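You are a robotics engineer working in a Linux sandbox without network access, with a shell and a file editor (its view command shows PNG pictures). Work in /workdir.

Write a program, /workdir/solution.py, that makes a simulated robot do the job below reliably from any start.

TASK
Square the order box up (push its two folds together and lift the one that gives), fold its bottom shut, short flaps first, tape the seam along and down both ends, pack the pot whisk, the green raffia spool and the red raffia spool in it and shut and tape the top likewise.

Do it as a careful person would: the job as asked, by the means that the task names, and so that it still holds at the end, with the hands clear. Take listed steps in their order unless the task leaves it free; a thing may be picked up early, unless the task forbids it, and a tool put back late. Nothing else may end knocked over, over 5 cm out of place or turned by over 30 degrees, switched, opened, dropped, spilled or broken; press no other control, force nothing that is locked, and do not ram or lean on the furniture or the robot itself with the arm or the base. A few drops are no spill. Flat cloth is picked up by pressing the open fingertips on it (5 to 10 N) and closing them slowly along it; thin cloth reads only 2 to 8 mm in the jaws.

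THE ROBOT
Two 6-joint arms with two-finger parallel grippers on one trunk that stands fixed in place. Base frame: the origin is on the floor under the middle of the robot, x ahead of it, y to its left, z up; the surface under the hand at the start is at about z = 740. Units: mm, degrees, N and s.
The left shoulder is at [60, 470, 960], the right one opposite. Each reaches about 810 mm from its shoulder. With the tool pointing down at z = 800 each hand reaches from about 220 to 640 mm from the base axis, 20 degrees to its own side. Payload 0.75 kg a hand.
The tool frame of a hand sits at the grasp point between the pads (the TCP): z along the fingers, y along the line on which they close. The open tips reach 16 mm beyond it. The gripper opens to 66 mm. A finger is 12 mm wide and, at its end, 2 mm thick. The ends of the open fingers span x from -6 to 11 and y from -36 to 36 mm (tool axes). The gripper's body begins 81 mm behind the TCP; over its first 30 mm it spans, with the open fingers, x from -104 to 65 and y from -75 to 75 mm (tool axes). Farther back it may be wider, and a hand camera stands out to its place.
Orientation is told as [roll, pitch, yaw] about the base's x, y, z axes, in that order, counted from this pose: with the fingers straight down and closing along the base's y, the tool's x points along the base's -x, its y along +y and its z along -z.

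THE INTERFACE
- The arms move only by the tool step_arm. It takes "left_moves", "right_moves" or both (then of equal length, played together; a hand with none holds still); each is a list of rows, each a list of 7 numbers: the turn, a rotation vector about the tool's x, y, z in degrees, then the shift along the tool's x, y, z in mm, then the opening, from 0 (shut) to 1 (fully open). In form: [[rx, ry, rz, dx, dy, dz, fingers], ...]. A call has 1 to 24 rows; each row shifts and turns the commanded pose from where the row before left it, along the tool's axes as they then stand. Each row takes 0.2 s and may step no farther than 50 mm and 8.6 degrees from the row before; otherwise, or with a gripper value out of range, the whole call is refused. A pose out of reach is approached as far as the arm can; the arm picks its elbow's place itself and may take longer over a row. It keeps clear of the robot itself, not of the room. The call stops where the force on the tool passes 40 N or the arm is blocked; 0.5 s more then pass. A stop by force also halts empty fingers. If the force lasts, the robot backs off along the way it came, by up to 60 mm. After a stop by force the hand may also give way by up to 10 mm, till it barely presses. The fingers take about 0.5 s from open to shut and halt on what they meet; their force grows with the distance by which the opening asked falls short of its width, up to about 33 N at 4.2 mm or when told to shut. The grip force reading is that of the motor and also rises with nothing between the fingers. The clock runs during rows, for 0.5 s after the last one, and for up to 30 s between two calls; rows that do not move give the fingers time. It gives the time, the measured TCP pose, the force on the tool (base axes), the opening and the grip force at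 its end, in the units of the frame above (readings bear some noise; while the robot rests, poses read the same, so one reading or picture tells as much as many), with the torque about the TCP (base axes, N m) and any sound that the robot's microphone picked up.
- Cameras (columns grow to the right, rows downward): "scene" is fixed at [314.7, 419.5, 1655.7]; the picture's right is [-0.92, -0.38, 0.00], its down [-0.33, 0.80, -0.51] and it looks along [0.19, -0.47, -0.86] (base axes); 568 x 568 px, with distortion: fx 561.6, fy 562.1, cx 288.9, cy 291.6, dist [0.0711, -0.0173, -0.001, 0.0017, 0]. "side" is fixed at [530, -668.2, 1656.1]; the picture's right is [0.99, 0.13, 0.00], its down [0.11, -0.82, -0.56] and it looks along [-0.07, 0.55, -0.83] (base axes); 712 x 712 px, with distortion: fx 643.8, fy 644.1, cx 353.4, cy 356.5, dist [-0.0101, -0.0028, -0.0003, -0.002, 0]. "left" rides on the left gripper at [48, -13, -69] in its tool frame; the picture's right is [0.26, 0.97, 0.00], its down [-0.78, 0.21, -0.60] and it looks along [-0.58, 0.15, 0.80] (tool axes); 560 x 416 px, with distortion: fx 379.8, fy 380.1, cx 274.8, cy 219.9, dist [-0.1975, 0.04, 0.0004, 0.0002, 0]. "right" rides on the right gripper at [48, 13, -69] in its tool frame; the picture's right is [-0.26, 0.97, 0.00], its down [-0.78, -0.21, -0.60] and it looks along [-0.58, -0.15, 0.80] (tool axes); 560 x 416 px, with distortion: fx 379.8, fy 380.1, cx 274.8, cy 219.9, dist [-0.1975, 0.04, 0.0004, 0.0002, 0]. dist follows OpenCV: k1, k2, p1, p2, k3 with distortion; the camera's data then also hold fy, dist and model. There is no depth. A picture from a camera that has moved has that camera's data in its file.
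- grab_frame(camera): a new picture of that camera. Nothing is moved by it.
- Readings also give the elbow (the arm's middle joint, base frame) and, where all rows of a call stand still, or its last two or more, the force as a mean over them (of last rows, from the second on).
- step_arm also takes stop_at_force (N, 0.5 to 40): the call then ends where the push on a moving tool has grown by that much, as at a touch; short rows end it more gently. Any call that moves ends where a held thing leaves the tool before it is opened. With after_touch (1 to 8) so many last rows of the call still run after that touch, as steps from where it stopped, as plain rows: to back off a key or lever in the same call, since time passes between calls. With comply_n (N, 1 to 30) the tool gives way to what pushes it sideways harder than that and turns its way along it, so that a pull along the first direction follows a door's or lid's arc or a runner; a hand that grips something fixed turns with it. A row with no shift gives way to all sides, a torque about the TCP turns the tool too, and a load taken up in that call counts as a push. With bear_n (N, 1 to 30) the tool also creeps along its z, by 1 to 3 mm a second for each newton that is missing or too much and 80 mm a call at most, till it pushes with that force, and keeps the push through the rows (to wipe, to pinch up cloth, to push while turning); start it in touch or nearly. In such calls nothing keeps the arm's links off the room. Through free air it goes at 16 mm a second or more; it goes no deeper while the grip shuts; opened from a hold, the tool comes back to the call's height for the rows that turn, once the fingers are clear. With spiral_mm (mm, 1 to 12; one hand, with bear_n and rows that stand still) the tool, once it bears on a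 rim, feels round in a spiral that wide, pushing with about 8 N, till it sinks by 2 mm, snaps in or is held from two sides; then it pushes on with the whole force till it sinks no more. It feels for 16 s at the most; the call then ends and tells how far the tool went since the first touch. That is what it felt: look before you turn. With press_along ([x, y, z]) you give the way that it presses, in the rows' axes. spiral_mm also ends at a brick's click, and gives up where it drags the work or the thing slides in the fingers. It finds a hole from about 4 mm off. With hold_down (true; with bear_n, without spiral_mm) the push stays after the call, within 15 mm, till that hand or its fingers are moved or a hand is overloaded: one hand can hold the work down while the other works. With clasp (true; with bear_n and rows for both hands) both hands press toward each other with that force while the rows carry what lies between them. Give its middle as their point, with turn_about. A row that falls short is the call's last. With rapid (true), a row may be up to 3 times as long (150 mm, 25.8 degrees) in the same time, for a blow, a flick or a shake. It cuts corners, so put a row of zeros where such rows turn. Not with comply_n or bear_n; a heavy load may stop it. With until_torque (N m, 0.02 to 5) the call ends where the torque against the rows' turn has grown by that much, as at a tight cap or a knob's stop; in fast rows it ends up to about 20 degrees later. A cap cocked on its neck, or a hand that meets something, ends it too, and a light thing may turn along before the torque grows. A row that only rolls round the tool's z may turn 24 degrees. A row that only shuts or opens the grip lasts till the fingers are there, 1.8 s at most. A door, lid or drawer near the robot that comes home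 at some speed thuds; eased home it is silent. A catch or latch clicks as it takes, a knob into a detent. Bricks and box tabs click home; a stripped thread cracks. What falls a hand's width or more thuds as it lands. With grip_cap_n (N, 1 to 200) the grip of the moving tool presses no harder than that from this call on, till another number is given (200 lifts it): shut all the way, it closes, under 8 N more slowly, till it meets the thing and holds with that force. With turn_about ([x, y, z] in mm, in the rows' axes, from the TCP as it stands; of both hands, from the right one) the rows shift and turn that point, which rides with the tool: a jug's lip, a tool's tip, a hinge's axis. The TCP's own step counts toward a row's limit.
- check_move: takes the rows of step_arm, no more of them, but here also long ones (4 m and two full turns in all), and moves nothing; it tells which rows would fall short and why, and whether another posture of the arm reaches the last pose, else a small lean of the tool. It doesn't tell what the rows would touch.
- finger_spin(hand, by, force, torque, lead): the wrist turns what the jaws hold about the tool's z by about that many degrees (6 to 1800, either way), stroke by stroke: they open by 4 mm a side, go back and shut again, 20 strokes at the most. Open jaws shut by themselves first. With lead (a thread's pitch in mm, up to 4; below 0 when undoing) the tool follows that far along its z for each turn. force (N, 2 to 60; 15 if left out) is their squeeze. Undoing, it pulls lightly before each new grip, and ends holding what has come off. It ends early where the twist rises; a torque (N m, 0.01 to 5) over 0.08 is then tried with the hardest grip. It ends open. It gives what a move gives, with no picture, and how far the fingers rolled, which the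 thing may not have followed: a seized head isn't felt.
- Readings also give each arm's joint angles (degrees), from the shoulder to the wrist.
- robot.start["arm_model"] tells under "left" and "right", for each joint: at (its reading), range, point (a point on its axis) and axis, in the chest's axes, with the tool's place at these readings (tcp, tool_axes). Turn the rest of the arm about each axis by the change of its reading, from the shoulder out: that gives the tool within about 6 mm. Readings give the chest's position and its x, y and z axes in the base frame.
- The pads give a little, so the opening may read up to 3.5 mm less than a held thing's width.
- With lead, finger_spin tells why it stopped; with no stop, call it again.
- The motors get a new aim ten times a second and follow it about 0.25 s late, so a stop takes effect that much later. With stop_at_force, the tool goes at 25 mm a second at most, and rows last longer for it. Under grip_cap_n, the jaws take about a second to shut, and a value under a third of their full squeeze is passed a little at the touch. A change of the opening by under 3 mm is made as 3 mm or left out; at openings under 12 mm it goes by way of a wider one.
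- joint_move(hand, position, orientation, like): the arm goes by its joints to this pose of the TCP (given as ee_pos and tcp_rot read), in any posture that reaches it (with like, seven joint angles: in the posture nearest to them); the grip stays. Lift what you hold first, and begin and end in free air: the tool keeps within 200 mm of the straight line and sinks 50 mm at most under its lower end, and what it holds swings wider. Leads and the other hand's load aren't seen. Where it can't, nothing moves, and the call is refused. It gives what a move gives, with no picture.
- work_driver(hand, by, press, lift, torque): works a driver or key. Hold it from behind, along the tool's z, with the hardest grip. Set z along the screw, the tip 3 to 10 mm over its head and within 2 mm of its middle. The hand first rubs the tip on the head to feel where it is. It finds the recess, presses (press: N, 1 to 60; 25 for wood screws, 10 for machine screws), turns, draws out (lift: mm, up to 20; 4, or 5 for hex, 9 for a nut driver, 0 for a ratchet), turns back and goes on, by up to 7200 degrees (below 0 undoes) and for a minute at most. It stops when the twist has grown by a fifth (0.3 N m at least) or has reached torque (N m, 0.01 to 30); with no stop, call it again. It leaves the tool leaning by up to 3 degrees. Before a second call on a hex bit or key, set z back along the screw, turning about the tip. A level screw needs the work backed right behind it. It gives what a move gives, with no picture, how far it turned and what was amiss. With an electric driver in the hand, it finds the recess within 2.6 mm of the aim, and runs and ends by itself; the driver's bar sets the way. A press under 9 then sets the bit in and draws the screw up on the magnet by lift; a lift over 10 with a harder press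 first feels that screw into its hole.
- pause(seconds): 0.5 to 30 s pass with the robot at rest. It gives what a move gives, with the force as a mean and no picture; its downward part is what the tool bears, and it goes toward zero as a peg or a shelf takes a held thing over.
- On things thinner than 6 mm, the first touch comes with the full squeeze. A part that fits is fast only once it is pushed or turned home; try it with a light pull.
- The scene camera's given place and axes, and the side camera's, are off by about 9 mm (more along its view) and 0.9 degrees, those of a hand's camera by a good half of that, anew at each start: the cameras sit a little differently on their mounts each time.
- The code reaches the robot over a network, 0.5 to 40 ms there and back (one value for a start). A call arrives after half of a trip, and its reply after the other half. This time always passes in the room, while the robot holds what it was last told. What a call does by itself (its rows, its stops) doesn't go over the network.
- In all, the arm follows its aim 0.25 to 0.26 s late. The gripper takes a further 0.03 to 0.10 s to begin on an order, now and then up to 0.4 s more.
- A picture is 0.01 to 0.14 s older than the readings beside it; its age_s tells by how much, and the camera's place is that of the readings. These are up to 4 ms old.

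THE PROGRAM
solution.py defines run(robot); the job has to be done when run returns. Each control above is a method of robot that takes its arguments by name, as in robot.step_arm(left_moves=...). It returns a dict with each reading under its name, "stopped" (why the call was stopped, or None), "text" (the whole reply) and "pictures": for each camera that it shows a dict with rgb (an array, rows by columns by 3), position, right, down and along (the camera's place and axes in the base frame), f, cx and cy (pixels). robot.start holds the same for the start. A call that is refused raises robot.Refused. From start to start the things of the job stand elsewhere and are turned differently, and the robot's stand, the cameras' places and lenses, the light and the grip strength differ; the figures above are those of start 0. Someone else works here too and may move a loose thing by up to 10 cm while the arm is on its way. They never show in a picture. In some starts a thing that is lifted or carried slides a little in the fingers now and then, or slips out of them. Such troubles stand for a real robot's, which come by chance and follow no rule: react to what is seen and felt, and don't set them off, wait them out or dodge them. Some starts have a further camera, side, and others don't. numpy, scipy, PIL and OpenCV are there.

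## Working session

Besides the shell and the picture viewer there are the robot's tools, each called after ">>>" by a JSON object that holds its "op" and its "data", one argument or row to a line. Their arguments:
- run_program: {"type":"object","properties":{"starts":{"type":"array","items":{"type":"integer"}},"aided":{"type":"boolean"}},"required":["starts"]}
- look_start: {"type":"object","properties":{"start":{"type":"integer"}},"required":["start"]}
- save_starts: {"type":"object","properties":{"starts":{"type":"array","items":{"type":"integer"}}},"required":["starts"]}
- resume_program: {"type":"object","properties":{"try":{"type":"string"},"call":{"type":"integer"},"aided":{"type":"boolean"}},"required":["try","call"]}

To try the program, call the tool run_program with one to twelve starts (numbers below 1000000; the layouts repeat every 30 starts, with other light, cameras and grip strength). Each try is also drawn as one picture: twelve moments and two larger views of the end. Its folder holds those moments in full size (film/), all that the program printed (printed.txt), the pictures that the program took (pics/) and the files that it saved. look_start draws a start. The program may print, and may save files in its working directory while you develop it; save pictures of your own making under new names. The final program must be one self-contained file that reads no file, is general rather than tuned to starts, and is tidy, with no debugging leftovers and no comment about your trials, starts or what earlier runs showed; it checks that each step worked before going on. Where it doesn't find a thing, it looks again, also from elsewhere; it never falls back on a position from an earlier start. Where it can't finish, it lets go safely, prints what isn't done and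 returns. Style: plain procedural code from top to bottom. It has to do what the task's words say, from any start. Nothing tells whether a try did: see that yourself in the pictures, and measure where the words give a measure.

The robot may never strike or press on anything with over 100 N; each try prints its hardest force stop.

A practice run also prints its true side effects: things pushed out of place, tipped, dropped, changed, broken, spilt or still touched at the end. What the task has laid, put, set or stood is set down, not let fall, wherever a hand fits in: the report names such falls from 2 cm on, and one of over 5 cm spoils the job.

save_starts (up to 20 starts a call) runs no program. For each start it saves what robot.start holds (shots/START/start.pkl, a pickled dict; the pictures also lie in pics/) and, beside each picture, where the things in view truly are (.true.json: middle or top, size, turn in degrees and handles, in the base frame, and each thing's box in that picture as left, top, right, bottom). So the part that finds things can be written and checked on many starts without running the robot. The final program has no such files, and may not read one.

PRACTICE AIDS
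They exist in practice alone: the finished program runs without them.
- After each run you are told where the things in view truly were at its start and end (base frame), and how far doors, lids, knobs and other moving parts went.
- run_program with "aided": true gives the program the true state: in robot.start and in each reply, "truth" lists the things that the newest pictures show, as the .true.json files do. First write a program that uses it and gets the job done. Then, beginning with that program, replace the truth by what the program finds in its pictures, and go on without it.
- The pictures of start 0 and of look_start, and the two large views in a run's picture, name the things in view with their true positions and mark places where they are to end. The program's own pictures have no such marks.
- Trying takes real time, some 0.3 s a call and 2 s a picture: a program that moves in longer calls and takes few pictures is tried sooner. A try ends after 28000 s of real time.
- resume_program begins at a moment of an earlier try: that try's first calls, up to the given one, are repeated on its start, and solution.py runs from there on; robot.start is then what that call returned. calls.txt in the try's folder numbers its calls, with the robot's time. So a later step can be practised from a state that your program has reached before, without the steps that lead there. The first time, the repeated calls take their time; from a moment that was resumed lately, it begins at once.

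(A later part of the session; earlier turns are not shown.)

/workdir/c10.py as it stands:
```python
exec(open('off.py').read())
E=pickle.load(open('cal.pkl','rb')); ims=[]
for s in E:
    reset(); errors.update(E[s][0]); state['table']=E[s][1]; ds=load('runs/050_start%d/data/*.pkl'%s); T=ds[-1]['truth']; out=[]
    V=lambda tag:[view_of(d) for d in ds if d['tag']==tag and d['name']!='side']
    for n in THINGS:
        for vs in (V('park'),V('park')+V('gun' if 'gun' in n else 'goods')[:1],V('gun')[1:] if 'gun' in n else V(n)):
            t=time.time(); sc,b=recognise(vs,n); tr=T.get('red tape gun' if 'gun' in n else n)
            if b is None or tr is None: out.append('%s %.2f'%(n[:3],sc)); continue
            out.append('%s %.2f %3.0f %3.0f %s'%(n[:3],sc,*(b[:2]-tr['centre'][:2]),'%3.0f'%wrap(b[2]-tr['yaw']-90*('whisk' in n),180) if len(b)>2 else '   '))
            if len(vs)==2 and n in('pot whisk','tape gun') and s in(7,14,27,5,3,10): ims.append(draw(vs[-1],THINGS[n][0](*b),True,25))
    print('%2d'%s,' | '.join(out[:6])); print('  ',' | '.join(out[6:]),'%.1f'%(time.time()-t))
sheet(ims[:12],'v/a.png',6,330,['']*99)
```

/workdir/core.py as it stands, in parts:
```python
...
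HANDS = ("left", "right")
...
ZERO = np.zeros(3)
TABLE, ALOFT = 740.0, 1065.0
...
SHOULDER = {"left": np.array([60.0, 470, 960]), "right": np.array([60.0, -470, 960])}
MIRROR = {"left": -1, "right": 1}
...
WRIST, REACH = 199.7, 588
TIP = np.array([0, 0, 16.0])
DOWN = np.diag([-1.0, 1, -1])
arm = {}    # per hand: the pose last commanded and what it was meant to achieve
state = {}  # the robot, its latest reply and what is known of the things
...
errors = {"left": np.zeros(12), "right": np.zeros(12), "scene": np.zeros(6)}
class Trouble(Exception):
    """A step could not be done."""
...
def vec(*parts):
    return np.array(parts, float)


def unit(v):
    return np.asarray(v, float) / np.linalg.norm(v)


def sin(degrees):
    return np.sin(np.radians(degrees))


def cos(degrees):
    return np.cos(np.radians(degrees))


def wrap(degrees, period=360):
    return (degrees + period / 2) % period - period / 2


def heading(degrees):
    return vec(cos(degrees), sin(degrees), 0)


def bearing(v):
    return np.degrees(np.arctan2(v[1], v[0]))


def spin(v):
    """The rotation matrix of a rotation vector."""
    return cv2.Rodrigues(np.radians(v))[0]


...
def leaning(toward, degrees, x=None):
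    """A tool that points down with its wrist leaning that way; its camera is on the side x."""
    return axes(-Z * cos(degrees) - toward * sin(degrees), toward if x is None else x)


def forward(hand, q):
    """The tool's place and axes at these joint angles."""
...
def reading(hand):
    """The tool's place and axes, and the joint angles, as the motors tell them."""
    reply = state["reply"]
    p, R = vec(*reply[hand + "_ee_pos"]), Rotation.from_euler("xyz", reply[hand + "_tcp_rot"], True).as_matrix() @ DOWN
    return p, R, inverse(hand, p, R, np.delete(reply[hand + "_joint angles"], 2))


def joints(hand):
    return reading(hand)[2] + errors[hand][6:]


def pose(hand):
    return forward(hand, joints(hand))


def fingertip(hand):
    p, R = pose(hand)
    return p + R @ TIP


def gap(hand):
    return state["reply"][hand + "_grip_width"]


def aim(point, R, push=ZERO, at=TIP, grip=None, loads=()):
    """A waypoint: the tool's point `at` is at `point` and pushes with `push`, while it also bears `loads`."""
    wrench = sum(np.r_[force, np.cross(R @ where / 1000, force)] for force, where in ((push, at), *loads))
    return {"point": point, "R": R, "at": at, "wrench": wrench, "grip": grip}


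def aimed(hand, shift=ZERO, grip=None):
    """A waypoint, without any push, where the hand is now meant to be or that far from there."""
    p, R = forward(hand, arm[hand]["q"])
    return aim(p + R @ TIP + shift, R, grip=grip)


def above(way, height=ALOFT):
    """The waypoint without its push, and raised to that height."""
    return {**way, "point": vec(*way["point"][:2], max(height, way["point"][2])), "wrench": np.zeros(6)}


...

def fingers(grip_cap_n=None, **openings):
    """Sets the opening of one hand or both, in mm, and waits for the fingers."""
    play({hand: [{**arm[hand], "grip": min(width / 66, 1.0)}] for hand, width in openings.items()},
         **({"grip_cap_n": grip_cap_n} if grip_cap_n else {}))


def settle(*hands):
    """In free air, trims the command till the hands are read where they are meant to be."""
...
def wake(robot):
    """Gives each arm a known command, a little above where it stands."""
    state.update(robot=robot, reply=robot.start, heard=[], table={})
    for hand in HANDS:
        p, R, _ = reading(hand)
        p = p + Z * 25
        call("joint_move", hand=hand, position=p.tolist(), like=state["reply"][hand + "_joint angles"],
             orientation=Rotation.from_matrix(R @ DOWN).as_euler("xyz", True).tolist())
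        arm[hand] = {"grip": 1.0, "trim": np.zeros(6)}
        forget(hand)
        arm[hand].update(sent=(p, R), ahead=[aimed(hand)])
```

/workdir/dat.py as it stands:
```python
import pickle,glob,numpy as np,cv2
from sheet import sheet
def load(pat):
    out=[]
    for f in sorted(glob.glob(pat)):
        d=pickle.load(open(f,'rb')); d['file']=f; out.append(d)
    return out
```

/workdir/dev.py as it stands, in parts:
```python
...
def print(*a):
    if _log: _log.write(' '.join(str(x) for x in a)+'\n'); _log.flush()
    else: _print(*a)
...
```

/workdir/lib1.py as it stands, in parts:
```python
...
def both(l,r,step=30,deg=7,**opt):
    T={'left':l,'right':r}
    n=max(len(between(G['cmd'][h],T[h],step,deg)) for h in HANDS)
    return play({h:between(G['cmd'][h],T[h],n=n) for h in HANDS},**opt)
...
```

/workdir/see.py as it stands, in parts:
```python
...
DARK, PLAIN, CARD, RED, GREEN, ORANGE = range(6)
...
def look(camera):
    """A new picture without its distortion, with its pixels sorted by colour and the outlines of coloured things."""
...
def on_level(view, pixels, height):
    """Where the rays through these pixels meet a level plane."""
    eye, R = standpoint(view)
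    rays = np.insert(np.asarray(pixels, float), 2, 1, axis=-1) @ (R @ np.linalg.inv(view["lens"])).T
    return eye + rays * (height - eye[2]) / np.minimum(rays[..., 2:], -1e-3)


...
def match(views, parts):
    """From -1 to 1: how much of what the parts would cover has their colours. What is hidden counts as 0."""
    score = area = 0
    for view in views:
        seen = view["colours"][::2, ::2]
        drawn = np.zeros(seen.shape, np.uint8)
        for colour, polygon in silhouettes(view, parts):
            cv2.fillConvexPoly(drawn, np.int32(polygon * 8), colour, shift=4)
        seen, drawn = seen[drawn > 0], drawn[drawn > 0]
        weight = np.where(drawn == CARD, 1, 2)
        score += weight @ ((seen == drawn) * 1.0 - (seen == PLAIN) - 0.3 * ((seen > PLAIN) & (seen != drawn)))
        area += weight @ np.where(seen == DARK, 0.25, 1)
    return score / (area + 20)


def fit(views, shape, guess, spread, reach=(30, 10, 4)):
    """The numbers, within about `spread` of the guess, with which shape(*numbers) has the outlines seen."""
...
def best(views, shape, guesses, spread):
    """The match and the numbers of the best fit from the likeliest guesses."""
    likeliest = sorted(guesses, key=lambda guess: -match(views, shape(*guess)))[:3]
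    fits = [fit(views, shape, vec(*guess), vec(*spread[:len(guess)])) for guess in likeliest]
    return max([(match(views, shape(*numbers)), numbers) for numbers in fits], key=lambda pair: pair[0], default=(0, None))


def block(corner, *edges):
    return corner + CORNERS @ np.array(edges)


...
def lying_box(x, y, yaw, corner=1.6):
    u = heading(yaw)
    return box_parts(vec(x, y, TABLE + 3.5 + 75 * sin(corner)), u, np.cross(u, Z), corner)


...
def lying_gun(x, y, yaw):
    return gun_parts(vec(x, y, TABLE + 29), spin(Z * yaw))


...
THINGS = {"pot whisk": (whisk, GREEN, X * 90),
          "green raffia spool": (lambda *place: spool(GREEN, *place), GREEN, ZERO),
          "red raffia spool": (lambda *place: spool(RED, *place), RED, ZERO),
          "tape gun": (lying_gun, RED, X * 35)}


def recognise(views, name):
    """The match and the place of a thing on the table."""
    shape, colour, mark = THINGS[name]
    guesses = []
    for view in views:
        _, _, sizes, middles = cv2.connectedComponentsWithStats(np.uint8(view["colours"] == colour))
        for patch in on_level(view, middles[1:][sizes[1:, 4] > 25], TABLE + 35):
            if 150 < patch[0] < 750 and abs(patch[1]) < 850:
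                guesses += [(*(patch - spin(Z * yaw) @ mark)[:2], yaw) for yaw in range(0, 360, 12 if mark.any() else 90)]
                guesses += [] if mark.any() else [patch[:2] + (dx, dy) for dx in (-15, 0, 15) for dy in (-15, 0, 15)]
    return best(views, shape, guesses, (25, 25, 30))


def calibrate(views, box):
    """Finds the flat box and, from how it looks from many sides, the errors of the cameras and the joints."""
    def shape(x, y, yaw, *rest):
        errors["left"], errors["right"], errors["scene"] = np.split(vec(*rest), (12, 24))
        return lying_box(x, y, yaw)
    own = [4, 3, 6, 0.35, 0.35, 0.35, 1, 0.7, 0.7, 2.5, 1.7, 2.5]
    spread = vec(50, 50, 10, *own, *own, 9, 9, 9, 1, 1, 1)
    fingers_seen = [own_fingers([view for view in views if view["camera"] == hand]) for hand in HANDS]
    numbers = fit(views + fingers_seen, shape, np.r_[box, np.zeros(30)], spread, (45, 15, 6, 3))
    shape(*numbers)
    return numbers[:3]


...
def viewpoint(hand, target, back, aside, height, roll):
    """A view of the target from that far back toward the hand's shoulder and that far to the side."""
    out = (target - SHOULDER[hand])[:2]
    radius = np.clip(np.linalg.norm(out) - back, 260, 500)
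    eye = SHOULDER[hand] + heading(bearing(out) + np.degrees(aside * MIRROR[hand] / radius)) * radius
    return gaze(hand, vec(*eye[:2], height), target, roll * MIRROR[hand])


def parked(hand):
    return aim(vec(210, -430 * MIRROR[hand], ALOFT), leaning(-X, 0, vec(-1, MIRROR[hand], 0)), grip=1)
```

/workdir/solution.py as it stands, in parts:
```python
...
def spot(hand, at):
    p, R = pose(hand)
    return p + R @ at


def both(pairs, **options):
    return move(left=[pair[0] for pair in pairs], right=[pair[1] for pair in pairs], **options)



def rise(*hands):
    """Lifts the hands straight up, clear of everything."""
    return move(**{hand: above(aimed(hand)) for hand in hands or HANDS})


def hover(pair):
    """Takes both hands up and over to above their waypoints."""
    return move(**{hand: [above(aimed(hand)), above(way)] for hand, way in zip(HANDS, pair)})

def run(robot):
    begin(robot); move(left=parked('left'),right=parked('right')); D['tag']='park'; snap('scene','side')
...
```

View /workdir/v/a.png

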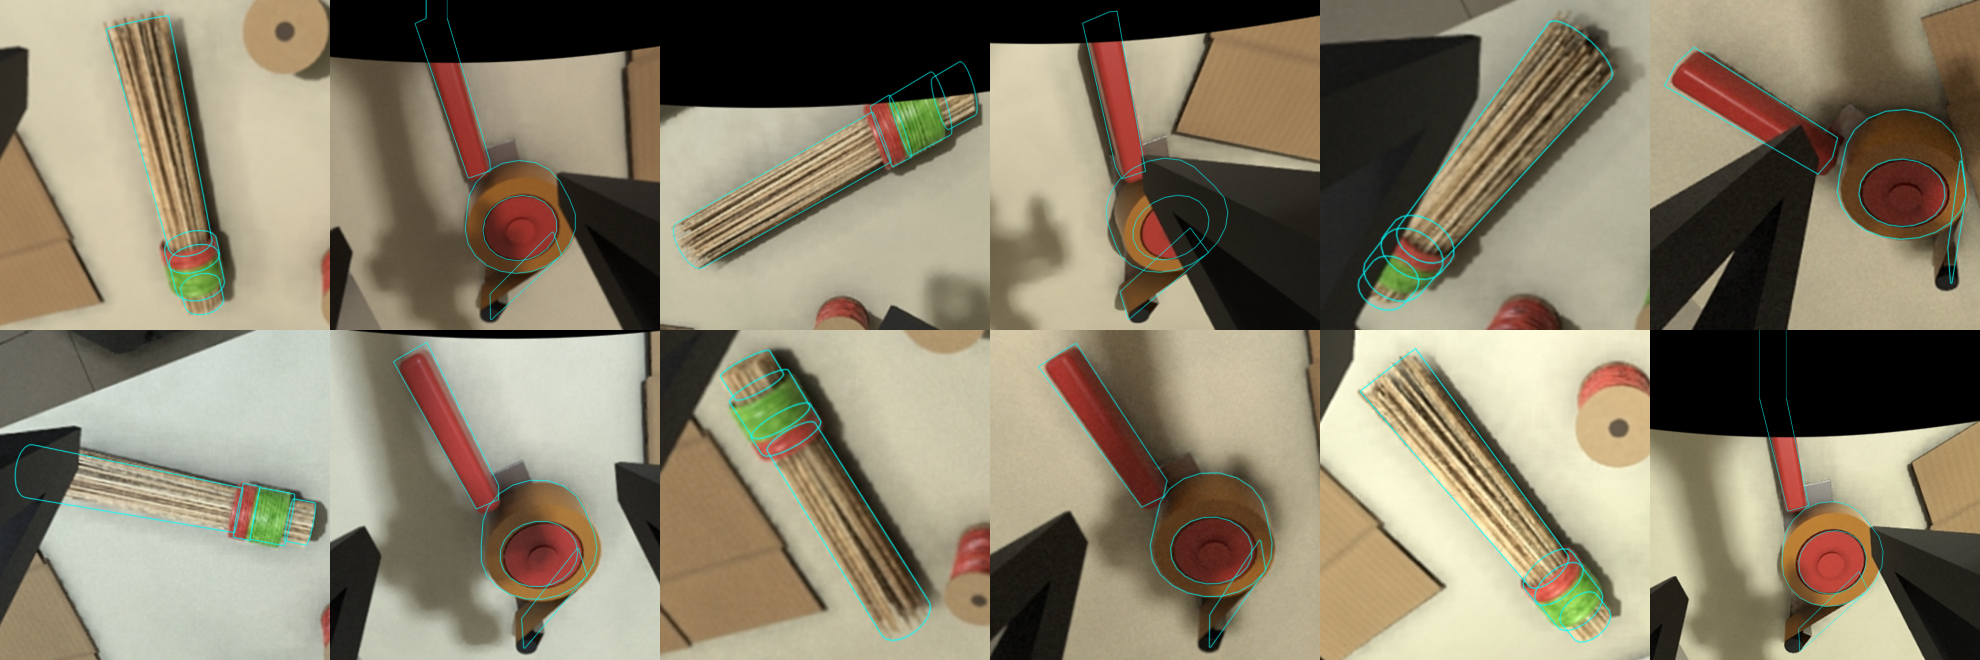

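```bash
cd /workdir && cat > c12.py <<'E'
exec(open('off.py').read())
import json
np.set_printoptions(precision=0)
for s in range(30):
    T={}
    for f in glob.glob('shots/%d/pics/*.true.json'%s):
        j=json.load(open(f))
        for t in j if isinstance(j,list) else j.get('things',[]): T[t['name']]=t
    b=T['order box']; yaw=b['yaw']; C=vec(*b['centre'])+heading(yaw)*75; g=T.get('red tape gun')
    t=vec(np.clip(C[0],415,455),max(C[1],-170),np.clip(yaw,-100,-80)); u=heading(t[2])
    if g:
        P=np.vstack([p for _,p in lying_gun(*g['centre'][:2],g['yaw'])])
        while True:
            d=P-vec(*t[:2],0); 
            if (d@u)[abs(d@np.cross(Z,u)+10)<60].min(initial=999)>280 and (d@u)[abs(d@np.cross(Z,u))<150].min(initial=999)>230: break
            t[1]+=5
    G=[T[n]['centre'][:2] if n in T else [0,0] for n in('pot whisk','green raffia spool','red raffia spool')]
    print(s,vec(*C[:2],yaw),'move',t-vec(*C[:2],yaw),'fold y %.0f'%(t[1]-u[1]*212),'gun',g and (vec(*g['centre'][:2]),g['yaw']),vec(*G).ravel(),T.get('pot whisk',{}).get('yaw'))
E
python3 c12.py
```

```text
0 [ 503. -263.  -96.] move [-48.  93.   0.] fold y 41 gun None [432.  15. 552. 115. 372. 189.] -86.0
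1 [462. -48. -73.] move [-7.  0. -7.] fold y 161 gun None [502. 256. 316. 254. 427. 340.] -90.0
2 [ 429. -266.  -98.] move [ 0. 96.  0.] fold y 40 gun None [381. 177. 577. 145. 285.  51.] -168.0
3 [ 422. -169. -116.] move [ 0.  0. 16.] fold y 39 gun None [297. 252. 457. 136. 433. 234.] -175.0
4 [ 442. -145.  -98.] move [0. 0. 0.] fold y 65 gun None [396. 185. 489. 318. 603. 228.] 110.0
5 [ 553. -339.  -86.] move [-98. 169.   0.] fold y 41 gun (array([ 532., -633.]), 34.0) [374.  50. 505. 148. 501.  16.] 25.0
6 [ 425. -160.  -90.] move [0. 0. 0.] fold y 52 gun None [478. 112. 341. 249. 601. 241.] -99.0
7 [ 425. -197.  -85.] move [ 0. 27.  0.] fold y 41 gun None [418. 147. 327. 262. 539. 269.] 85.0
8 [ 425. -260.  -90.] move [ 0. 90.  0.] fold y 42 gun None [443.  30. 351. 214. 544. 189.] -90.0
9 [ 432. -266.  -74.] move [ 0. 96. -6.] fold y 39 gun None [423.  17. 293. 166. 457. 101.] 94.0
10 [ 475. -210.  -90.] move [-20.  40.   0.] fold y 42 gun None [382. 158. 630. 189. 559. 273.] 151.0
11 [ 491. -231.  -64.] move [-36.  61. -16.] fold y 39 gun None [383.  57. 451. 203. 581. 151.] -76.0
12 [ 425. -210.  -90.] move [ 0. 40.  0.] fold y 42 gun None [443.  80. 340. 206. 574. 199.] -90.0
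13 [ 466. -236.  -89.] move [-11.  66.   0.] fold y 42 gun None [532.  70. 391. 210. 322. 134.] -76.0
14 [ 458. -170.  -72.] move [-3.  0. -8.] fold y 39 gun None [460. 154. 552. 282. 416. 258.] 104.0
15 [ 425. -260.  -90.] move [ 0. 90.  0.] fold y 42 gun None [443.  30. 457. 211. 383. 145.] -90.0
16 [ 421. -281. -102.] move [  0. 111.   2.] fold y 39 gun (array([ 557., -617.]), 5.0) [393.  94. 556. 105. 320. 120.] 178.0
17 [ 425. -160.  -90.] move [0. 0. 0.] fold y 52 gun None [477.  95. 321. 227. 437. 285.] -90.0
18 [ 471. -174.  -62.] move [-16.   4. -18.] fold y 39 gun None [463. 170. 468. 328. 677. 214.] -97.0
19 [ 399. -161.  -78.] move [16.  0. -2.] fold y 47 gun None [457. 151. 409. 374. 501. 277.] -98.0
20 [ 456. -180.  -79.] move [-1. 10. -1.] fold y 39 gun None [429.  90. 365. 313. 504. 270.] -85.0
21 [ 441. -241. -106.] move [ 0. 71.  6.] fold y 39 gun None [421.  66. 369. 306. 524. 221.] -80.0
22 [ 441. -233.  -83.] move [ 0. 63.  0.] fold y 40 gun None [404.  93. 419. 173. 588. 145.] 85.0
23 [ 390. -204.  -94.] move [25. 34.  0.] fold y 41 gun None [461. 111. 391. 274. 310. 290.] 104.0
24 [ 402. -273.  -78.] move [ 13. 103.  -2.] fold y 39 gun None [445.  71. 374. 219. 477. 218.] -89.0
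25 [ 384. -241. -101.] move [31. 71.  1.] fold y 39 gun None [465.  60. 416. 233. 396. 138.] -91.0
26 [ 380. -158.  -72.] move [35.  0. -8.] fold y 50 gun None [386. 128. 344. 257. 489. 235.] -78.0
27 [ 475. -260.  -90.] move [-20.  90.   0.] fold y 42 gun (array([ 499., -601.]), 10.0) [493.  30. 375. 186. 587. 119.] -90.0
28 [ 492. -120.  -76.] move [-37.   0.  -4.] fold y 89 gun None [501. 158. 309. 250. 457. 297.] 84.0
29 [ 432. -267.  -77.] move [ 0. 97. -3.] fold y 39 gun None [461.  30. 557. 232. 508. 122.] -98.0
```

```bash
cd /workdir && cp steps.py old/steps_v1.py && cp dev.py old/dev_v1.py && python3 - <<'E'
s=open('core.py').read()
s=s.replace("TIP = np.array([0, 0, 16.0])","TIP = np.array([4, 0, 15.5])")
s=s.replace('''def fingertip(hand):
    p, R = pose(hand)
    return p + R @ TIP
''','''def fingertip(hand, at=TIP):
    p, R = pose(hand)
    return p + R @ at
''')
s=s.replace('''def fingers(''','''def both(pairs, **options):
    move(left=[pair[0] for pair in pairs], right=[pair[1] for pair in pairs], **options)


def rise(*hands):
    """Lifts the hands straight up, clear of everything."""
    move(**{hand: above(aimed(hand)) for hand in hands})


def hover(height=ALOFT, **ways):
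    """Takes hands up and over to above their waypoints."""
    move(**{hand: [above(aimed(hand), height), above(way, height)] for hand, way in ways.items()})


def fingers(''')
s=s.replace("heard=[], table={})","heard=[], table={}, places={}, turned=False)")
open('core.py','w').write(s)
s=open('see.py').read()
s=s.replace('''        seen, drawn = seen[drawn > 0], drawn[drawn > 0]
        weight = np.where(drawn == CARD, 1, 2)
''','''        score -= np.count_nonzero((cv2.dilate(drawn, np.ones((9, 9))) > 0) & (cv2.dilate(drawn, None) == 0) & (seen > PLAIN))
        seen, drawn = seen[drawn > 0], drawn[drawn > 0]
        weight = np.where(drawn == CARD, 1, 2)
''').replace('''"""From -1 to 1: how much of what the parts would cover has their colours. What is hidden counts as 0."""''','''"""Up to 1: how well the parts' colours are seen where they would be, and none just beside them."""''')
a=s.index('    guesses = []\n    for view in views:'); b=s.index('def calibrate(')
s=s[:a]+'''    patches = []
    for view in views:
        _, _, sizes, middles = cv2.connectedComponentsWithStats(np.uint8(view["colours"] == colour))
        patches += list(on_level(view, middles[1:][sizes[1:, 4] > 25], TABLE + 35))
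    found = [(0, None)]
    for patch in patches:
        if 150 < patch[0] < 750 and -250 < patch[1] * -MIRROR[handler(name)] < 850:
            guesses = [(*(patch - spin(Z * yaw) @ mark)[:2], yaw) for yaw in range(0, 360, 12 if mark.any() else 45)]
            guesses += [] if mark.any() else [patch[:2] + (dx, dy) for dx in (-15, 0, 15) for dy in (-15, 0, 15)]
            found.append(best(views, shape, guesses, (25, 25, 30)))
    return max(found, key=lambda pair: pair[0])


'''+s[b:]
s=s.replace('''def recognise(''','''def handler(name):
    return "left" if name in GOODS else "right"


def recognise(''').replace('''          "tape gun": (lying_gun, RED, X * 35)}
''','''          "tape gun": (lying_gun, RED, X * 35)}
GOODS = list(THINGS)[:3]
''')
a=s.index('    likeliest = sorted'); b=s.index('def block(')
s=s[:a]+'''    likeliest = sorted(guesses, key=lambda guess: -match(views, shape(*guess)))[:2]
    fits = [fit(views, shape, vec(*guess), vec(*spread[:len(guess)])) for guess in likeliest]
    return max([(match(views, shape(*numbers)), numbers) for numbers in fits], key=lambda pair: pair[0])


'''+s[b:]
s=s[:s.index('def parked(')]+'''def overview(hand, attempt=0):
    """A view of the hand's side of the table; each attempt has another."""
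    back, aside = ((220, 0), (280, 170), (200, -170))[attempt % 3]
    return viewpoint(hand, vec(450, 170 if hand == "left" else -480, TABLE), back, aside, 1150, 0)


def survey():
    """Finds the flat box, and on it the errors of the cameras and the joints."""
    for attempt in range(3):
        hover(**{hand: overview(hand, attempt) for hand in HANDS})
        views = [look(camera) for camera in ("scene", *HANDS)]
        guesses = [(x, y, yaw) for x in range(300, 660, 40) for y in range(-460, 80, 40) for yaw in range(-126, -50, 12)]
        _, box = best(views, lying_box, guesses, (50, 50, 10))
        for hand in HANDS:
            for view in ((300, 0, 1100, 0), (150, -200, 1130, -50), (80, 0, 1140, 80), (150, 200, 1130, 50)):
                move(**{hand: viewpoint(hand, vec(*box[:2], TABLE), *view)})
                views.append(look(hand))
            move(**{hand: overview(hand)})
        known = {hand: errors[hand][6:].copy() for hand in HANDS}
        box = calibrate(views, box)
        for hand in HANDS:
            arm[hand]["q"] = arm[hand]["q"] + errors[hand][6:] - known[hand]
        if min(match([view], lying_box(*box)) for view in views[3:]) > 0.75:
            return box
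    raise Trouble("the flat box is not to be seen")


def seek(*names):
    """Looks over the table for these things, all of one hand's side, and notes their places."""
    hand, missing = handler(names[0]), list(names)
    for attempt in range(3):
        hover(**{hand: overview(hand, attempt)})
        views = [look("scene"), look(hand)]
        for name in missing[:]:
            score, place = recognise(views, name)
            if score > 0.38:
                state["places"][name] = place
                missing.remove(name)
        if not missing:
            break
    return missing


def find_box(shape, *expected):
    """Looks at the box from both hands. Returns its x, y, yaw, corner and what else the shape takes."""
    expected = vec(*expected)
    target = shape(*expected)[0][1].mean(axis=0)
    for back, aside in ((330, 0), (270, 170), (270, -170)):
        hover(**{hand: viewpoint(hand, target, back, aside, 1150, 0) for hand in HANDS})
        views = [look(camera) for camera in ("scene", *HANDS)]
        for wide in (0, 3):
            span = range(-wide, wide + 1)
            shifts = [np.r_[x * 35, y * 35, yaw * 10, expected[3:] * 0] for x in span for y in span for yaw in span]
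            score, box = best(views, shape, expected + shifts, (30, 30, 10, 12, 20, 20, 20, 20))
            if score > 0.8:
                return box
    raise Trouble("the box does not look as it should")
'''
s=s.replace("spread = vec(50, 50, 10, *own","spread = vec(50, 50, 10, *own")
open('see.py','w').write(s)
E
cat > steps.py <<'E'


# ---------------------------------------------------------------- taking and setting down loose things

def footprint(name, place):
    """Points along the middle of a good, which is about 25 mm wide on each side of them."""
    length = 100 if name == "pot whisk" else 0
    return place[:2] + np.outer(np.linspace(-length, length, 9), heading(place[-1])[:2])


def room(name, points):
    """How far these points are from the middles of the other goods on the table."""
    others = [footprint(other, state["places"][other]) for other in GOODS if other != name and other in state["places"]]
    return min([np.linalg.norm(points[:, None] - other, axis=2).min() for other in others], default=1e3)


def grasp(name, place, high=0):
    """A waypoint for the open hand on a thing at this place, or that far above."""
    point, back = vec(*place[:2], TABLE + high), bearing(SHOULDER["left"][:2] - place[:2])
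    if name == "tape gun":
        return raised_handle(place, 0, high)
    if len(place) == 3:
        return aim(point + Z * 16, leaning(heading(back + wrap(place[2] - back, 180)), 0))

    def crowding(twist):
        return abs(twist) / 10 - min(room(name, place + np.outer((-45, 45), heading(back + twist + 90)[:2])), 50)
    return aim(point + Z * 39, leaning(heading(back + min(range(-90, 91, 15), key=crowding)), 0))


def reach_for(name):
    """Puts the open fingers round a thing. Looks again on the way, as it may have been moved."""
    hand, places = handler(name), state["places"]
    for _ in range(4):
        if name not in places and seek(name):
            break
        way = grasp(name, places[name], 125)
        peer = {**way, "point": way["point"] + way["R"][:, 0] * (110 if len(places[name]) == 3 else 50), "grip": 1}
        hover(peer["point"][2] if state.get("low") else ALOFT, **{hand: peer})
        for stage in range(2):
            move(**{hand: grasp(name, places[name], 55) if stage else peer})
            score, place = best([look(hand)], THINGS[name][0], [places[name]], (4, 4, 2) if stage else (12, 12, 6))
            if score < 0.4:
                del places[name]
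                break
            if not stage:
                places[name] = place
        else:
            settle(hand)
            move(**{hand: grasp(name, places[name])}, step=14)
            return
    raise Trouble(f"the {name} is not to be found")


def holding(name):
    return gap(handler(name)) > 12


def pick(name):
    for _ in range(3):
        reach_for(name)
        fingers(left=0)
        if holding(name):
            return
        fingers(left=66)
        del state["places"][name]
    raise Trouble(f"the {name} can't be gripped")


def carry(name, goal):
    """Moves a good to another place on the table, no higher than it has to."""
    pick(name)
    start, held = state["places"].pop(name), aimed("left")
    swing = wrap(goal[2] - start[2], 180) if name == "pot whisk" else 0
    path = [footprint(name, np.r_[start[:2] + (goal[:2] - start[:2]) * part, start[-1] + swing * part])
            for part in np.linspace(0, 1, 12)]
    lift = Z * (16 if room(name, np.vstack(path)) > 62 else 72)
    end = aim(vec(*goal[:2], held["point"][2] + 2), spin(Z * swing) @ held["R"])
    move(left=[aimed("left", lift), {**end, "point": end["point"] + lift}], step=20)
    settle("left")
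    move(left=end, step=10)
    fingers(left=66)
    move(left=aimed("left", Z * 70), step=15)


def clear_goods(limit):
    """Sets the goods aside beyond this y: the whisk in one row, and the spools in its way in the next."""
    places = state["places"]
    for _ in range(8):
        missing = seek(*GOODS)
        if missing:
            raise Trouble(f"the {missing[0]} is not to be found")
        inside = {name: limit + 25 - footprint(name, places[name])[:, 1].min() for name in GOODS}
        spools = [name for name in GOODS[1:] if inside[name] > (-82 if inside["pot whisk"] > 0 else 0)]
        if spools:
            name = min(spools, key=inside.get)
            spots = [vec(x, limit + y) for x in range(335, 590, 10) for y in (125, 150)]
            carry(name, min(spots, key=lambda spot: np.linalg.norm(spot - places[name][:2]) / 20 - min(room(name, spot[None]), 90)))
        elif inside["pot whisk"] > 0:
            carry("pot whisk", vec(455, limit + 38, 0))
        else:
            return
    raise Trouble("the goods can't be set aside")


# ---------------------------------------------------------------- squaring the box up

def slide(box, goal):
    """Slides the flat box under the fingertips; under the right hand's alone while the left can't reach it."""
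    near = np.linalg.norm(box[:2] - heading(box[2])[:2] * 150 - SHOULDER["left"][:2]) < 690
    spots = {"left": -150, "right": 90} if near else {"right": 0}

    def press(place, high, force):
        points = {hand: vec(*place[:2], TABLE + 10 + high) + heading(place[2]) * along for hand, along in spots.items()}
        return {hand: aim(point, leaning(heading(bearing(SHOULDER[hand] - point)), 12), -Z * force, grip=0)
                for hand, point in points.items()}
    goal = goal if near else np.r_[goal[:2], box[2]]
    hover(**press(box, 0, 0))
    move(**press(box, 25, 0))
    move(**press(box, 0, 7), step=8)
    move(**press(goal, 0, 7), step=12)
    move(**press(goal, 60, 0))


def make_room(box):
    """Brings the flat box where both hands reach its folds, with the goods and the tape gun out of their way."""
    if seek("tape gun"):
        raise Trouble("the tape gun is not to be found")
    gun = np.vstack([points for _, points in lying_gun(*state["places"]["tape gun"])])
    goal = vec(np.clip(box[0], 420, 460), max(box[1], -200), np.clip(box[2], -100, -80))
    while True:
        along, across, _ = ((gun - vec(*goal[:2], 0)) @ spin(Z * goal[2])).T
        if along[abs(across) < 70].min(initial=1e3) > 285 and along[abs(across) < 160].min(initial=1e3) > 235:
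            break
        goal[1] += 5
    clear_goods(max(goal[1] + 290, 120))
    for attempt in range(4):
        box = find_box(lying_box, *box[:3])
        if np.all(np.abs(box - goal) < (22, 15, 6)) or attempt == 3:
            return box
        slide(box, goal)
        box = goal


def push_folds(box, height, force):
    """Pushes the folds of the flat box together on their hinge lines and lifts the right one well past square."""
    u, v = heading(box[2]), heading(box[2] + 90)
    left, right = (vec(*box[:2], TABLE) + side * u * 228 - v * 10 for side in (-1, 1))
    brace, lifter, edge = leaning(-u, 17, -u), leaning(u, 15, -v), TIP - Y * 33
    hover(left=aim(left, brace, grip=0), right=aim(right, lifter, at=edge, grip=1))
    move(left=aim(left + Z * 15, brace), right=aim(right + Z * 15, lifter, at=edge))
    settle(*HANDS)
    move(left=aim(left - Z * 4, brace), right=aim(right - Z * 4, lifter, at=edge), step=6)
    left[2], right[2] = fingertip("left")[2], fingertip("right", edge)[2] + height
    move(left=aim(left + u * 3, brace, -Z * 2), right=aim(right - u * 3, lifter, at=edge), step=6)
    settle("right")
    move(left=[aim(left + u * 10, brace, u * push * 0.8 - Z * (2 + push / 3)) for push in (0, 5, 13)],
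         right=[aim(right - u * 14, lifter, -u * push, at=edge) for push in (0, 5, 13)], step=7)
    left, flat = fingertip("left"), fingertip("right", edge)

    def folds(angle, inward, down, lean=17, out=0):
        fold = flat - Z * 5 + (u * (cos(angle) - 1) + Z * sin(angle)) * 150 + Z * out
        return aim(left, leaning(-u, lean, -u), u * inward * 0.8 - Z * 6), aim(fold, lifter, -u * inward - Z * down, at=edge)
    both([folds(8, 13, -1), folds(8, force, 0), folds(10, force, 0)], step=5)
    call("pause", seconds=0.5)
    both([folds(20, force - 3, 2), folds(34, 13, 2)], step=7)
    both([folds(50, 10, 3, 19), folds(62, 8, 5, 21), folds(66, 4, 10, 22)], step=8)
    move(left=[aim(left - u * 10 + Z * 20, leaning(-u, 22, -u)), aim(left - u * 70 + Z * 170, leaning(-u, 22, -u))])
    move(right=[folds(*stage)[1] for stage in ((80, 3, 11), (100, 2, 10), (115, 1, 8), (130, 0, 7), (137, 0, 7))], step=8)
    call("pause", seconds=6)
    move(right=[folds(angle, 0, 0, out=out)[1] for angle, out in ((125, 8), (105, 14), (90, 25), (90, 70))], step=12)


def square_up(box):
    push_folds(box, 8.7, 22)
    return find_box(lying_box, *(box[:2] - heading(box[2])[:2] * 75), box[2], 90)


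# ---------------------------------------------------------------- standing the box and shutting its upper end

CLOSING = vec(385, -150, -48.5)


def opening(box):
    """The middle between the upper hinges of the standing box, and the ways along and across it."""
    return vec(*box[:2], TABLE + (125.5 if state["turned"] else 197)), heading(box[2]), heading(box[2] + 90)


def stand_up(box):
    """Takes the lying box by its upper near flap and stands it on its far end."""
    def hold(crease, u, lean, grip=None):
        return aim(crease + spin(u * lean) @ Z * 32, spin(u * lean) @ leaning(u, 0), Z * 1.5 * (grip is None), grip=grip)
    u, v = heading(box[2]), heading(box[2] + 90)
    middle, u_end, v_end = opening(CLOSING)
    crease = vec(*box[:2], TABLE + 5 + 150 * sin(box[3])) - v * 61 + u * 75 * cos(box[3])
    top, end = vec(375, -175, TABLE + 272), middle + v_end * 77
    start = hold(crease - Z * 14 - v * 70, u, 65, grip=1)
    hover(right=start)
    move(right=start)
    settle("right")
    move(right=[hold(crease - Z * 14, u, 65, grip=1), hold(crease, u, 65, grip=1)], step=12)
    fingers(right=0)
    move(right=[hold(crease + (top - crease) * vec(0.3, 0.3, 0.6), u, 45), hold(top, unit(u + u_end), 22),
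                hold(top, u_end, 3), hold(end + Z * 22, u_end, 3)], step=20)
    move(right=hold(end + Z * 2, u_end, 3), step=10)
    fingers(right=66)
    return find_box(standing_box, *CLOSING, 80, 0, 0, 0, 0)


def seat(box, goal):
    """Pinches both short flaps of the standing box, trues its corners and sets it at the goal."""
    def pinch(place, corner, high, grip=None):
        middle, u, _ = opening(place)
        across = heading(place[2] + corner)
        out = np.cross(across, Z)
        return [aim(middle + side * u * 139 + (Z * cos(14) + side * out * sin(14)) * 24 + Z * high,
                    leaning(side * out, 14, -across), grip=grip) for side in (-1, 1)]
    start = pinch(box, box[3], 0, 1)
    hover(left=start[0], right=start[1])
    both([pinch(box, box[3], 75)])
    settle(*HANDS)
    both([start], step=15)
    fingers(left=0, right=0)
    both([pinch(box, box[3], 4), pinch(goal, 90 if state["turned"] else 100, 4), pinch(goal, 91, 0)], step=10, turn=4)
    fingers(left=66, right=66)
    return find_box(standing_box, *goal, 90, *box[4:])


def fold_shorts(box):
    """Folds both short flaps in at once, so far beyond level that they spring back no higher."""
    middle, u, v = opening(box)

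    def tips(inward, high, lean, push=ZERO[:2]):
        return [aim(middle + side * u * (137 - inward) + v * 10 + Z * (high - 4), spin(-u * 6) @ leaning(side * u, lean, -v),
                    -side * u * push[0] - Z * push[1], grip=0) for side in (-1, 1)]

    def arc(angle, radius, push, lean):
        way = vec(cos(angle), sin(angle))
        return tips(radius * way[1] - 3 * way[0], radius * way[0] + 3 * way[1], lean, push * way)
    start = tips(-40, 56, 20)
    hover(left=start[0], right=start[1])
    both([start], step=20)
    settle(*HANDS)
    both([arc(*stage) for stage in ((0, 56, 2, 18), (25, 56, 5, 16), (50, 56, 4, 16), (75, 54, 4, 16), (100, 50, 4, 14),
                                    (125, 46, 5, 10), (145, 43, 6, 5), (160, 42, 9, 0))], step=10)
    call("pause", seconds=5)
    both([tips(40, -20, 10), tips(40, 30, 15), tips(0, 100, 25)], step=15)
    return find_box(standing_box, *box[:4], 90, 90, *box[6:])


def fold_longs(box):
    """Folds both long flaps in; the left hand's open fingers stay on them, one on each."""
    middle, u, v = opening(box)
    holder, helper = leaning(-u, 33), leaning(unit(u * 0.4 - v), 42)

    def touch(angle, out):
        return 75 - 58 * sin(angle) + 3 * cos(angle) + out, 58 * cos(angle) + 3 * sin(angle)

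    def far(angle, push, out=0):
        across, high = touch(angle, out)
        if across > 33:
            return aim(middle - u * 55 + v * across + Z * high, holder, -push * (v * cos(angle) + Z * sin(angle)),
                       TIP + holder.T @ v * 33, 1)
        return aim(middle - u * 55 + Z * (42 * cos(angle) / sin(angle) + 4), holder, -2 * push * sin(angle) * Z, grip=1)

    def near(angle, push, out=0):
        across, high = touch(angle, out)
        return aim(middle - u * 65 - v * across + Z * high, helper, push * (v * cos(angle) - Z * sin(angle)), grip=0)
    hover(left=far(0, 0, 18), right=near(0, 0, 28))
    both([(far(0, 0, 18), near(0, 0, 28))], step=20)
    settle(*HANDS)
    both([(far(a, push), near(b, push)) for a, b, push in ((0, 0, 3), (15, 25, 8), (35, 50, 8), (52, 68, 7), (65, 75, 7))], step=8)
    move(right=[near(60, 0, 20), above(near(60, 0, 90))])
    move(left=far(90, 9), step=6)


# ---------------------------------------------------------------- taping

ROLLER, PINCH, GUN_MIDDLE = vec(142, -52, 0), vec(-57, -17, 0), vec(20, -8, 0)  # in the gun's axes
GRASP, SWING = vec(0, 0, -8), 50


def raised_handle(place, dip, high=0):
    """A waypoint for the hand on the gun's handle, with the gun tipped that far about its nose."""
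    a = heading(place[2])
    nose = vec(*place[:2], TABLE + high) + spin(Z * place[2]) @ vec(153, PINCH[1], 0)
    point = nose + spin(np.cross(Z, a) * dip) @ (a * (PINCH[0] - 153) + Z * 29)
    skew = wrap(180 + bearing(nose + a * (PINCH[0] - 153) - SHOULDER["right"]) - place[2])
    return aim(point, spin(Z * (skew - np.clip(skew, -166, 166))) @ leaning(a, 0), Z * 2.5 * (dip > 0), GRASP)
E
cat > dev.py <<'E'
# ---- dev only
import os, pickle, glob, sys, time
np.set_printoptions(precision=0, suppress=True, linewidth=200, formatter={'float':lambda x:'%.0f'%x})
_log=open('log.txt','w') if 'runs' in os.getcwd() else None
_print=print
def print(*a):
    if _log: _log.write(' '.join(str(x) for x in a)+'\n'); _log.flush()
    else: _print(*a)
TR={}; D={'n':0}; TRACE={}
_call=call
def note(r):
    for t in r.get('truth') or []: TR[t['name'].replace('order box ','')]=t
def callers():
    f=sys._getframe(2); out=[]
    while f and f.f_code.co_name not in('stages','run'): out.append((f.f_code.co_name,f.f_lineno)); f=f.f_back
    return [o for o in out if o[0] not in('call','play','move','both','hover','rise','<listcomp>','<dictcomp>','<lambda>','look','snap','tell','wrapped')]
def call(control,**kw):
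    r=_call(control,**kw); D['n']+=1; note(r)
    odd=[l for l in r['text'].split('\n') if not any(l.startswith(k) for k in('time_s','left_','right_','chest')) and 'joints allow' not in l and 'stops so far' not in l and l.strip()]
    if odd and control!='grab_frame': print('   #%d'%D['n'],'%s:%d'%(callers()+[('',0)])[0],' | '.join(odd).replace('(the readings are from after the stop)','').replace('the commanded pose is now the measured one','').replace('approached as far as the arm can','')[:150])
    if control=='grab_frame':
        os.makedirs('data',exist_ok=True); c=r['pictures'][kw['camera']]
        pickle.dump({'cam':c,'truth':dict(TR),'read':{h:reading(h) for h in HANDS},'errors':dict(errors),'tag':'/'.join(n for n,_ in callers()[:2]),'name':kw['camera'],'state':{k:v for k,v in state.items() if k not in('robot','reply')}},open('data/%03d_%s.pkl'%(D['n'],kw['camera']),'wb'))
    return r
def snap(*cams):
    return [call('grab_frame',camera=c)['pictures'][c] for c in cams if c in state['robot'].start['pictures'] or c!='side']
def mark(tag):
    r=state['reply']; os.makedirs('state',exist_ok=True); D['tag']=tag
    pickle.dump({'key':r['right_ee_pos']+r['left_ee_pos'],'arm':arm,'D':D,'TR':TR,'errors':errors,'state':{k:v for k,v in state.items() if k not in('robot','reply')}},open('state/%.1f.pkl'%r['time_s'],'wb'))
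    print('== MARK',tag,'call',D['n'],'t',r['time_s'])
def begin(robot):
    if robot.start['time_s']==0: note(robot.start); wake(robot); return None
    t=robot.start['time_s']; key=np.array(robot.start['right_ee_pos']+robot.start['left_ee_pos']); top=None; st=os.getcwd().split('start')[-1].split('_')[0]
    for f in sorted(glob.glob('/workdir/runs/*/state/*.pkl')):
        d=abs(float(os.path.basename(f)[:-4])-t)
        if d<12:
            s=pickle.load(open(f,'rb')); e=np.abs(np.array(s['key'])-key).max()+d/3
            if 'errors' in s and e<16 and (top is None or e<=top[0]): top=(e,f,s)
    if not top: print('NO STATE'); raise SystemExit
    s=top[2]; arm.update(s['arm']); errors.update(s['errors']); state.update(s['state'],robot=robot,reply=robot.start); D.update(s['D']); TR.update(s['TR']); note(robot.start)
    print('resumed',top[1][14:],D['tag'],'%.1f'%top[0]); return D['tag']
def errs(*hs):
    return ' | '.join('%s e%s F%s w%.0f q%s'%(h[0],pose(h)[0]-forward(h,arm[h]['q'])[0],np.array(state['reply'][h+'_force']),gap(h),joints(h)) for h in hs or HANDS)
def tbox():
    b=TR['order box']; c=np.array(b['centre']); u=heading(b['yaw']); w=unit(np.array(TR['front bottom flap']['pivot'])-c); w=unit(w-u*(w@u)); n=np.cross(w,u); th=TR['left wall']['now']
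    return c+75*(u*cos(th)+n*sin(th))+n*1.75,u,w,th
def truebox():
    if not all(k in TR for k in('order box','front bottom flap','left wall')): return ''
    f=lambda n:'%d'%TR[n]['now'] if n in TR else '?'; C,u,w,th=tbox()
    return 'T%s yaw %.0f wz %.0f th %.0f bot %s top %s'%(C,bearing(u),w[2]*100,th,*[' '.join(f(n+' %s flap'%e) for n in('left','right','front','back')) for e in('bottom','top')])
def tell(tag='',cams=('scene',)):
    snap(*cams); print('  #%d'%D['n'],tag,truebox())
def wrapped_move(_move=move):
    def wrapped(step=30,turn=7,**ways):
        _move(step,turn,**ways); c=callers()
        if c and c[0][0] in TRACE and not D.get('busy'):
            D['busy']=1; t=TRACE[c[0][0]]; print(' %s:%d'%c[0],errs(*ways))
            if callable(t): t()
            elif t: tell('',t)
            D['busy']=0
    return wrapped
move=wrapped_move()
def logged(f,say):
    def wrapped(*a,**k):
        r=f(*a,**k); t=say(r,*a)
        if t: print('#%d'%D['n'],f.__name__,t)
        return r
    return wrapped
def _best(r,*a): D['score']=r[0]
best=logged(best,_best)
find_box=logged(find_box,lambda r,*a:'%s %.2f %s'%(r,D['score'],truebox()))
calibrate=logged(calibrate,lambda r,views,*a:'%s min %.2f %s L%s R%s'%(r,min(match([v],lying_box(*r)) for v in views[3:]),truebox()[:26],errors['left'][6:]*10,errors['right'][6:]*10))
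def _miss(name,p):
    t=TR.get(name.replace('tape gun','red tape gun'))
    return '' if t is None or p is None else 'err %s'%(p[:2]-t['centre'][:2])
recognise=logged(recognise,lambda r,v,n:'%s %.2f %s %s'%(n[:5],r[0],r[1],_miss(n,r[1])) if r[0]<0.5 or D.get('all') or (n.replace('tape gun','red tape gun') in TR and np.abs(r[1][:2]-TR[n.replace('tape gun','red tape gun')]['centre'][:2]).max()>11) else '')
reach_for=logged(reach_for,lambda r,n:'%s %.2f %s %s'%(n[:5],D['score'],state['places'][n],_miss(n,state['places'][n])))
def stages(robot,table,stop=None):
    tag=begin(robot); names=[n for n,_ in table]
    for n,f in table[names.index(tag)+1 if tag else 0:]:
        try: r=f(state.get('box'))
        except Trouble as e: print('TROUBLE',n,e); return
        except Exception:
            import traceback; print(traceback.format_exc()[-900:]); return
        if r is not None: state['box']=r
        mark(n)
        if n==stop: break
E
cat > e1.py <<'E'
TRACE.update(push_folds=('scene',))
def run(robot):
    stages(robot,[('survey',lambda b:survey()),('room',make_room),('square',square_up),('up',stand_up),('seat',lambda b:seat(b,CLOSING)),('shorts',fold_shorts),('longs',lambda b:(fold_longs(b),tell())[0])])
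E
./mk see.py steps.py dev.py e1.py && python3 c10.py
```

```text
 7 pot 0.56  -1  -2  -1 | pot 0.63  -2  -4  -1 | pot 0.81  -8  -5  -0 | gre 0.53   3  -4     | gre 0.61  -2  -5     | gre 0.76  -3  -5    
   red 0.66   3  -6     | red 0.78   0  -6     | red 0.86  -2  -5     | tap 0.61  -9   2  -3 | tap 0.62  -7  -1   1 | tap 0.62  -7  -2   2 0.5
 3 pot 0.43   4   3  -1 | pot 0.60   1  -5  -1 | pot 0.23 194 -167   9 | gre 0.58   1  -4     | gre 0.67   0  -5     | gre 0.71   0  -5    
   red 0.62   3  -8     | red 0.74   1  -5     | red 0.81   1  -5     | tap 0.00 | tap 0.39  -6  -8  -1 | tap 0.62  -4  -2   2 0.5
 5 pot 0.49   0   7  -0 | pot 0.55   4  -2  -0 | pot 0.75   1   3  -0 | gre 0.52   4   9     | gre 0.65   3   0     | gre 0.72   2   0    
   red 0.47   1   7     | red 0.69   1   1     | red 0.00 | tap 0.53  -3  -2   1 | tap 0.67  -3   3   1 | tap 0.55  29  62  45 0.4
10 pot 0.35   8   5  -0 | pot 0.50   1  -1   1 | pot 0.00 | gre 0.49   1  -3     | gre 0.63   1  -1     | gre 0.75   1   1    
   red 0.58   0  -7     | red 0.71  -1  -2     | red 0.80   1   1     | tap 0.45  45 -16  82 | tap 0.52  -0   1   1 | tap 0.58   3   3   2 0.5
18 pot 0.00 | pot 0.63   8  -5  -2 | pot 0.08  45 208  69 | gre 0.00 | gre 0.15   9  -4     | gre 0.71   9  -4    
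   red 0.62   2 -11     | red 0.76   5  -6     | red 0.00 | tap 0.39  31 -20  67 | tap 0.52  -2  -1  -0 | tap 0.56  -0  -1   3 0.5
23 pot 0.36  -5   3  -0 | pot 0.59  -7  -1  -0 | pot 0.71  -6  -6  -1 | gre 0.63  -5  -3     | gre 0.64  -4  -4     | gre 0.75  -4  -4    
   red 0.77  -5  -2     | red 0.77  -4  -4     | red 0.89  -4  -4     | tap 0.52  -5   2   3 | tap 0.69 -10   3   1 | tap 0.61  -8   3   2 0.5
27 pot 0.59   6   1   0 | pot 0.66  -1  -0  -0 | pot 0.00 | gre 0.61   6  -3     | gre 0.59   0  -2     | gre 0.75  -1  -1    
   red 0.62   3  -4     | red 0.74  -1  -4     | red 0.78  -2  -2     | tap 0.66  -8  -3   2 | tap 0.59  -6   2   1 | tap 0.64  -3   2   1 0.5
14 pot 0.47  -8 -10  -0 | pot 0.52  -6  -2  -2 | pot 0.71  -9  -4  -1 | gre 0.49  -6  -9     | gre 0.64  -3  -4     | gre 0.67  -1  -2    
   red 0.00 | red 0.66  -3  -2     | red 0.80  -1  -2     | tap 0.22  41 -26 -77 | tap 0.57  -9  -0   3 | tap 0.61 -10  -1   1 0.3
```

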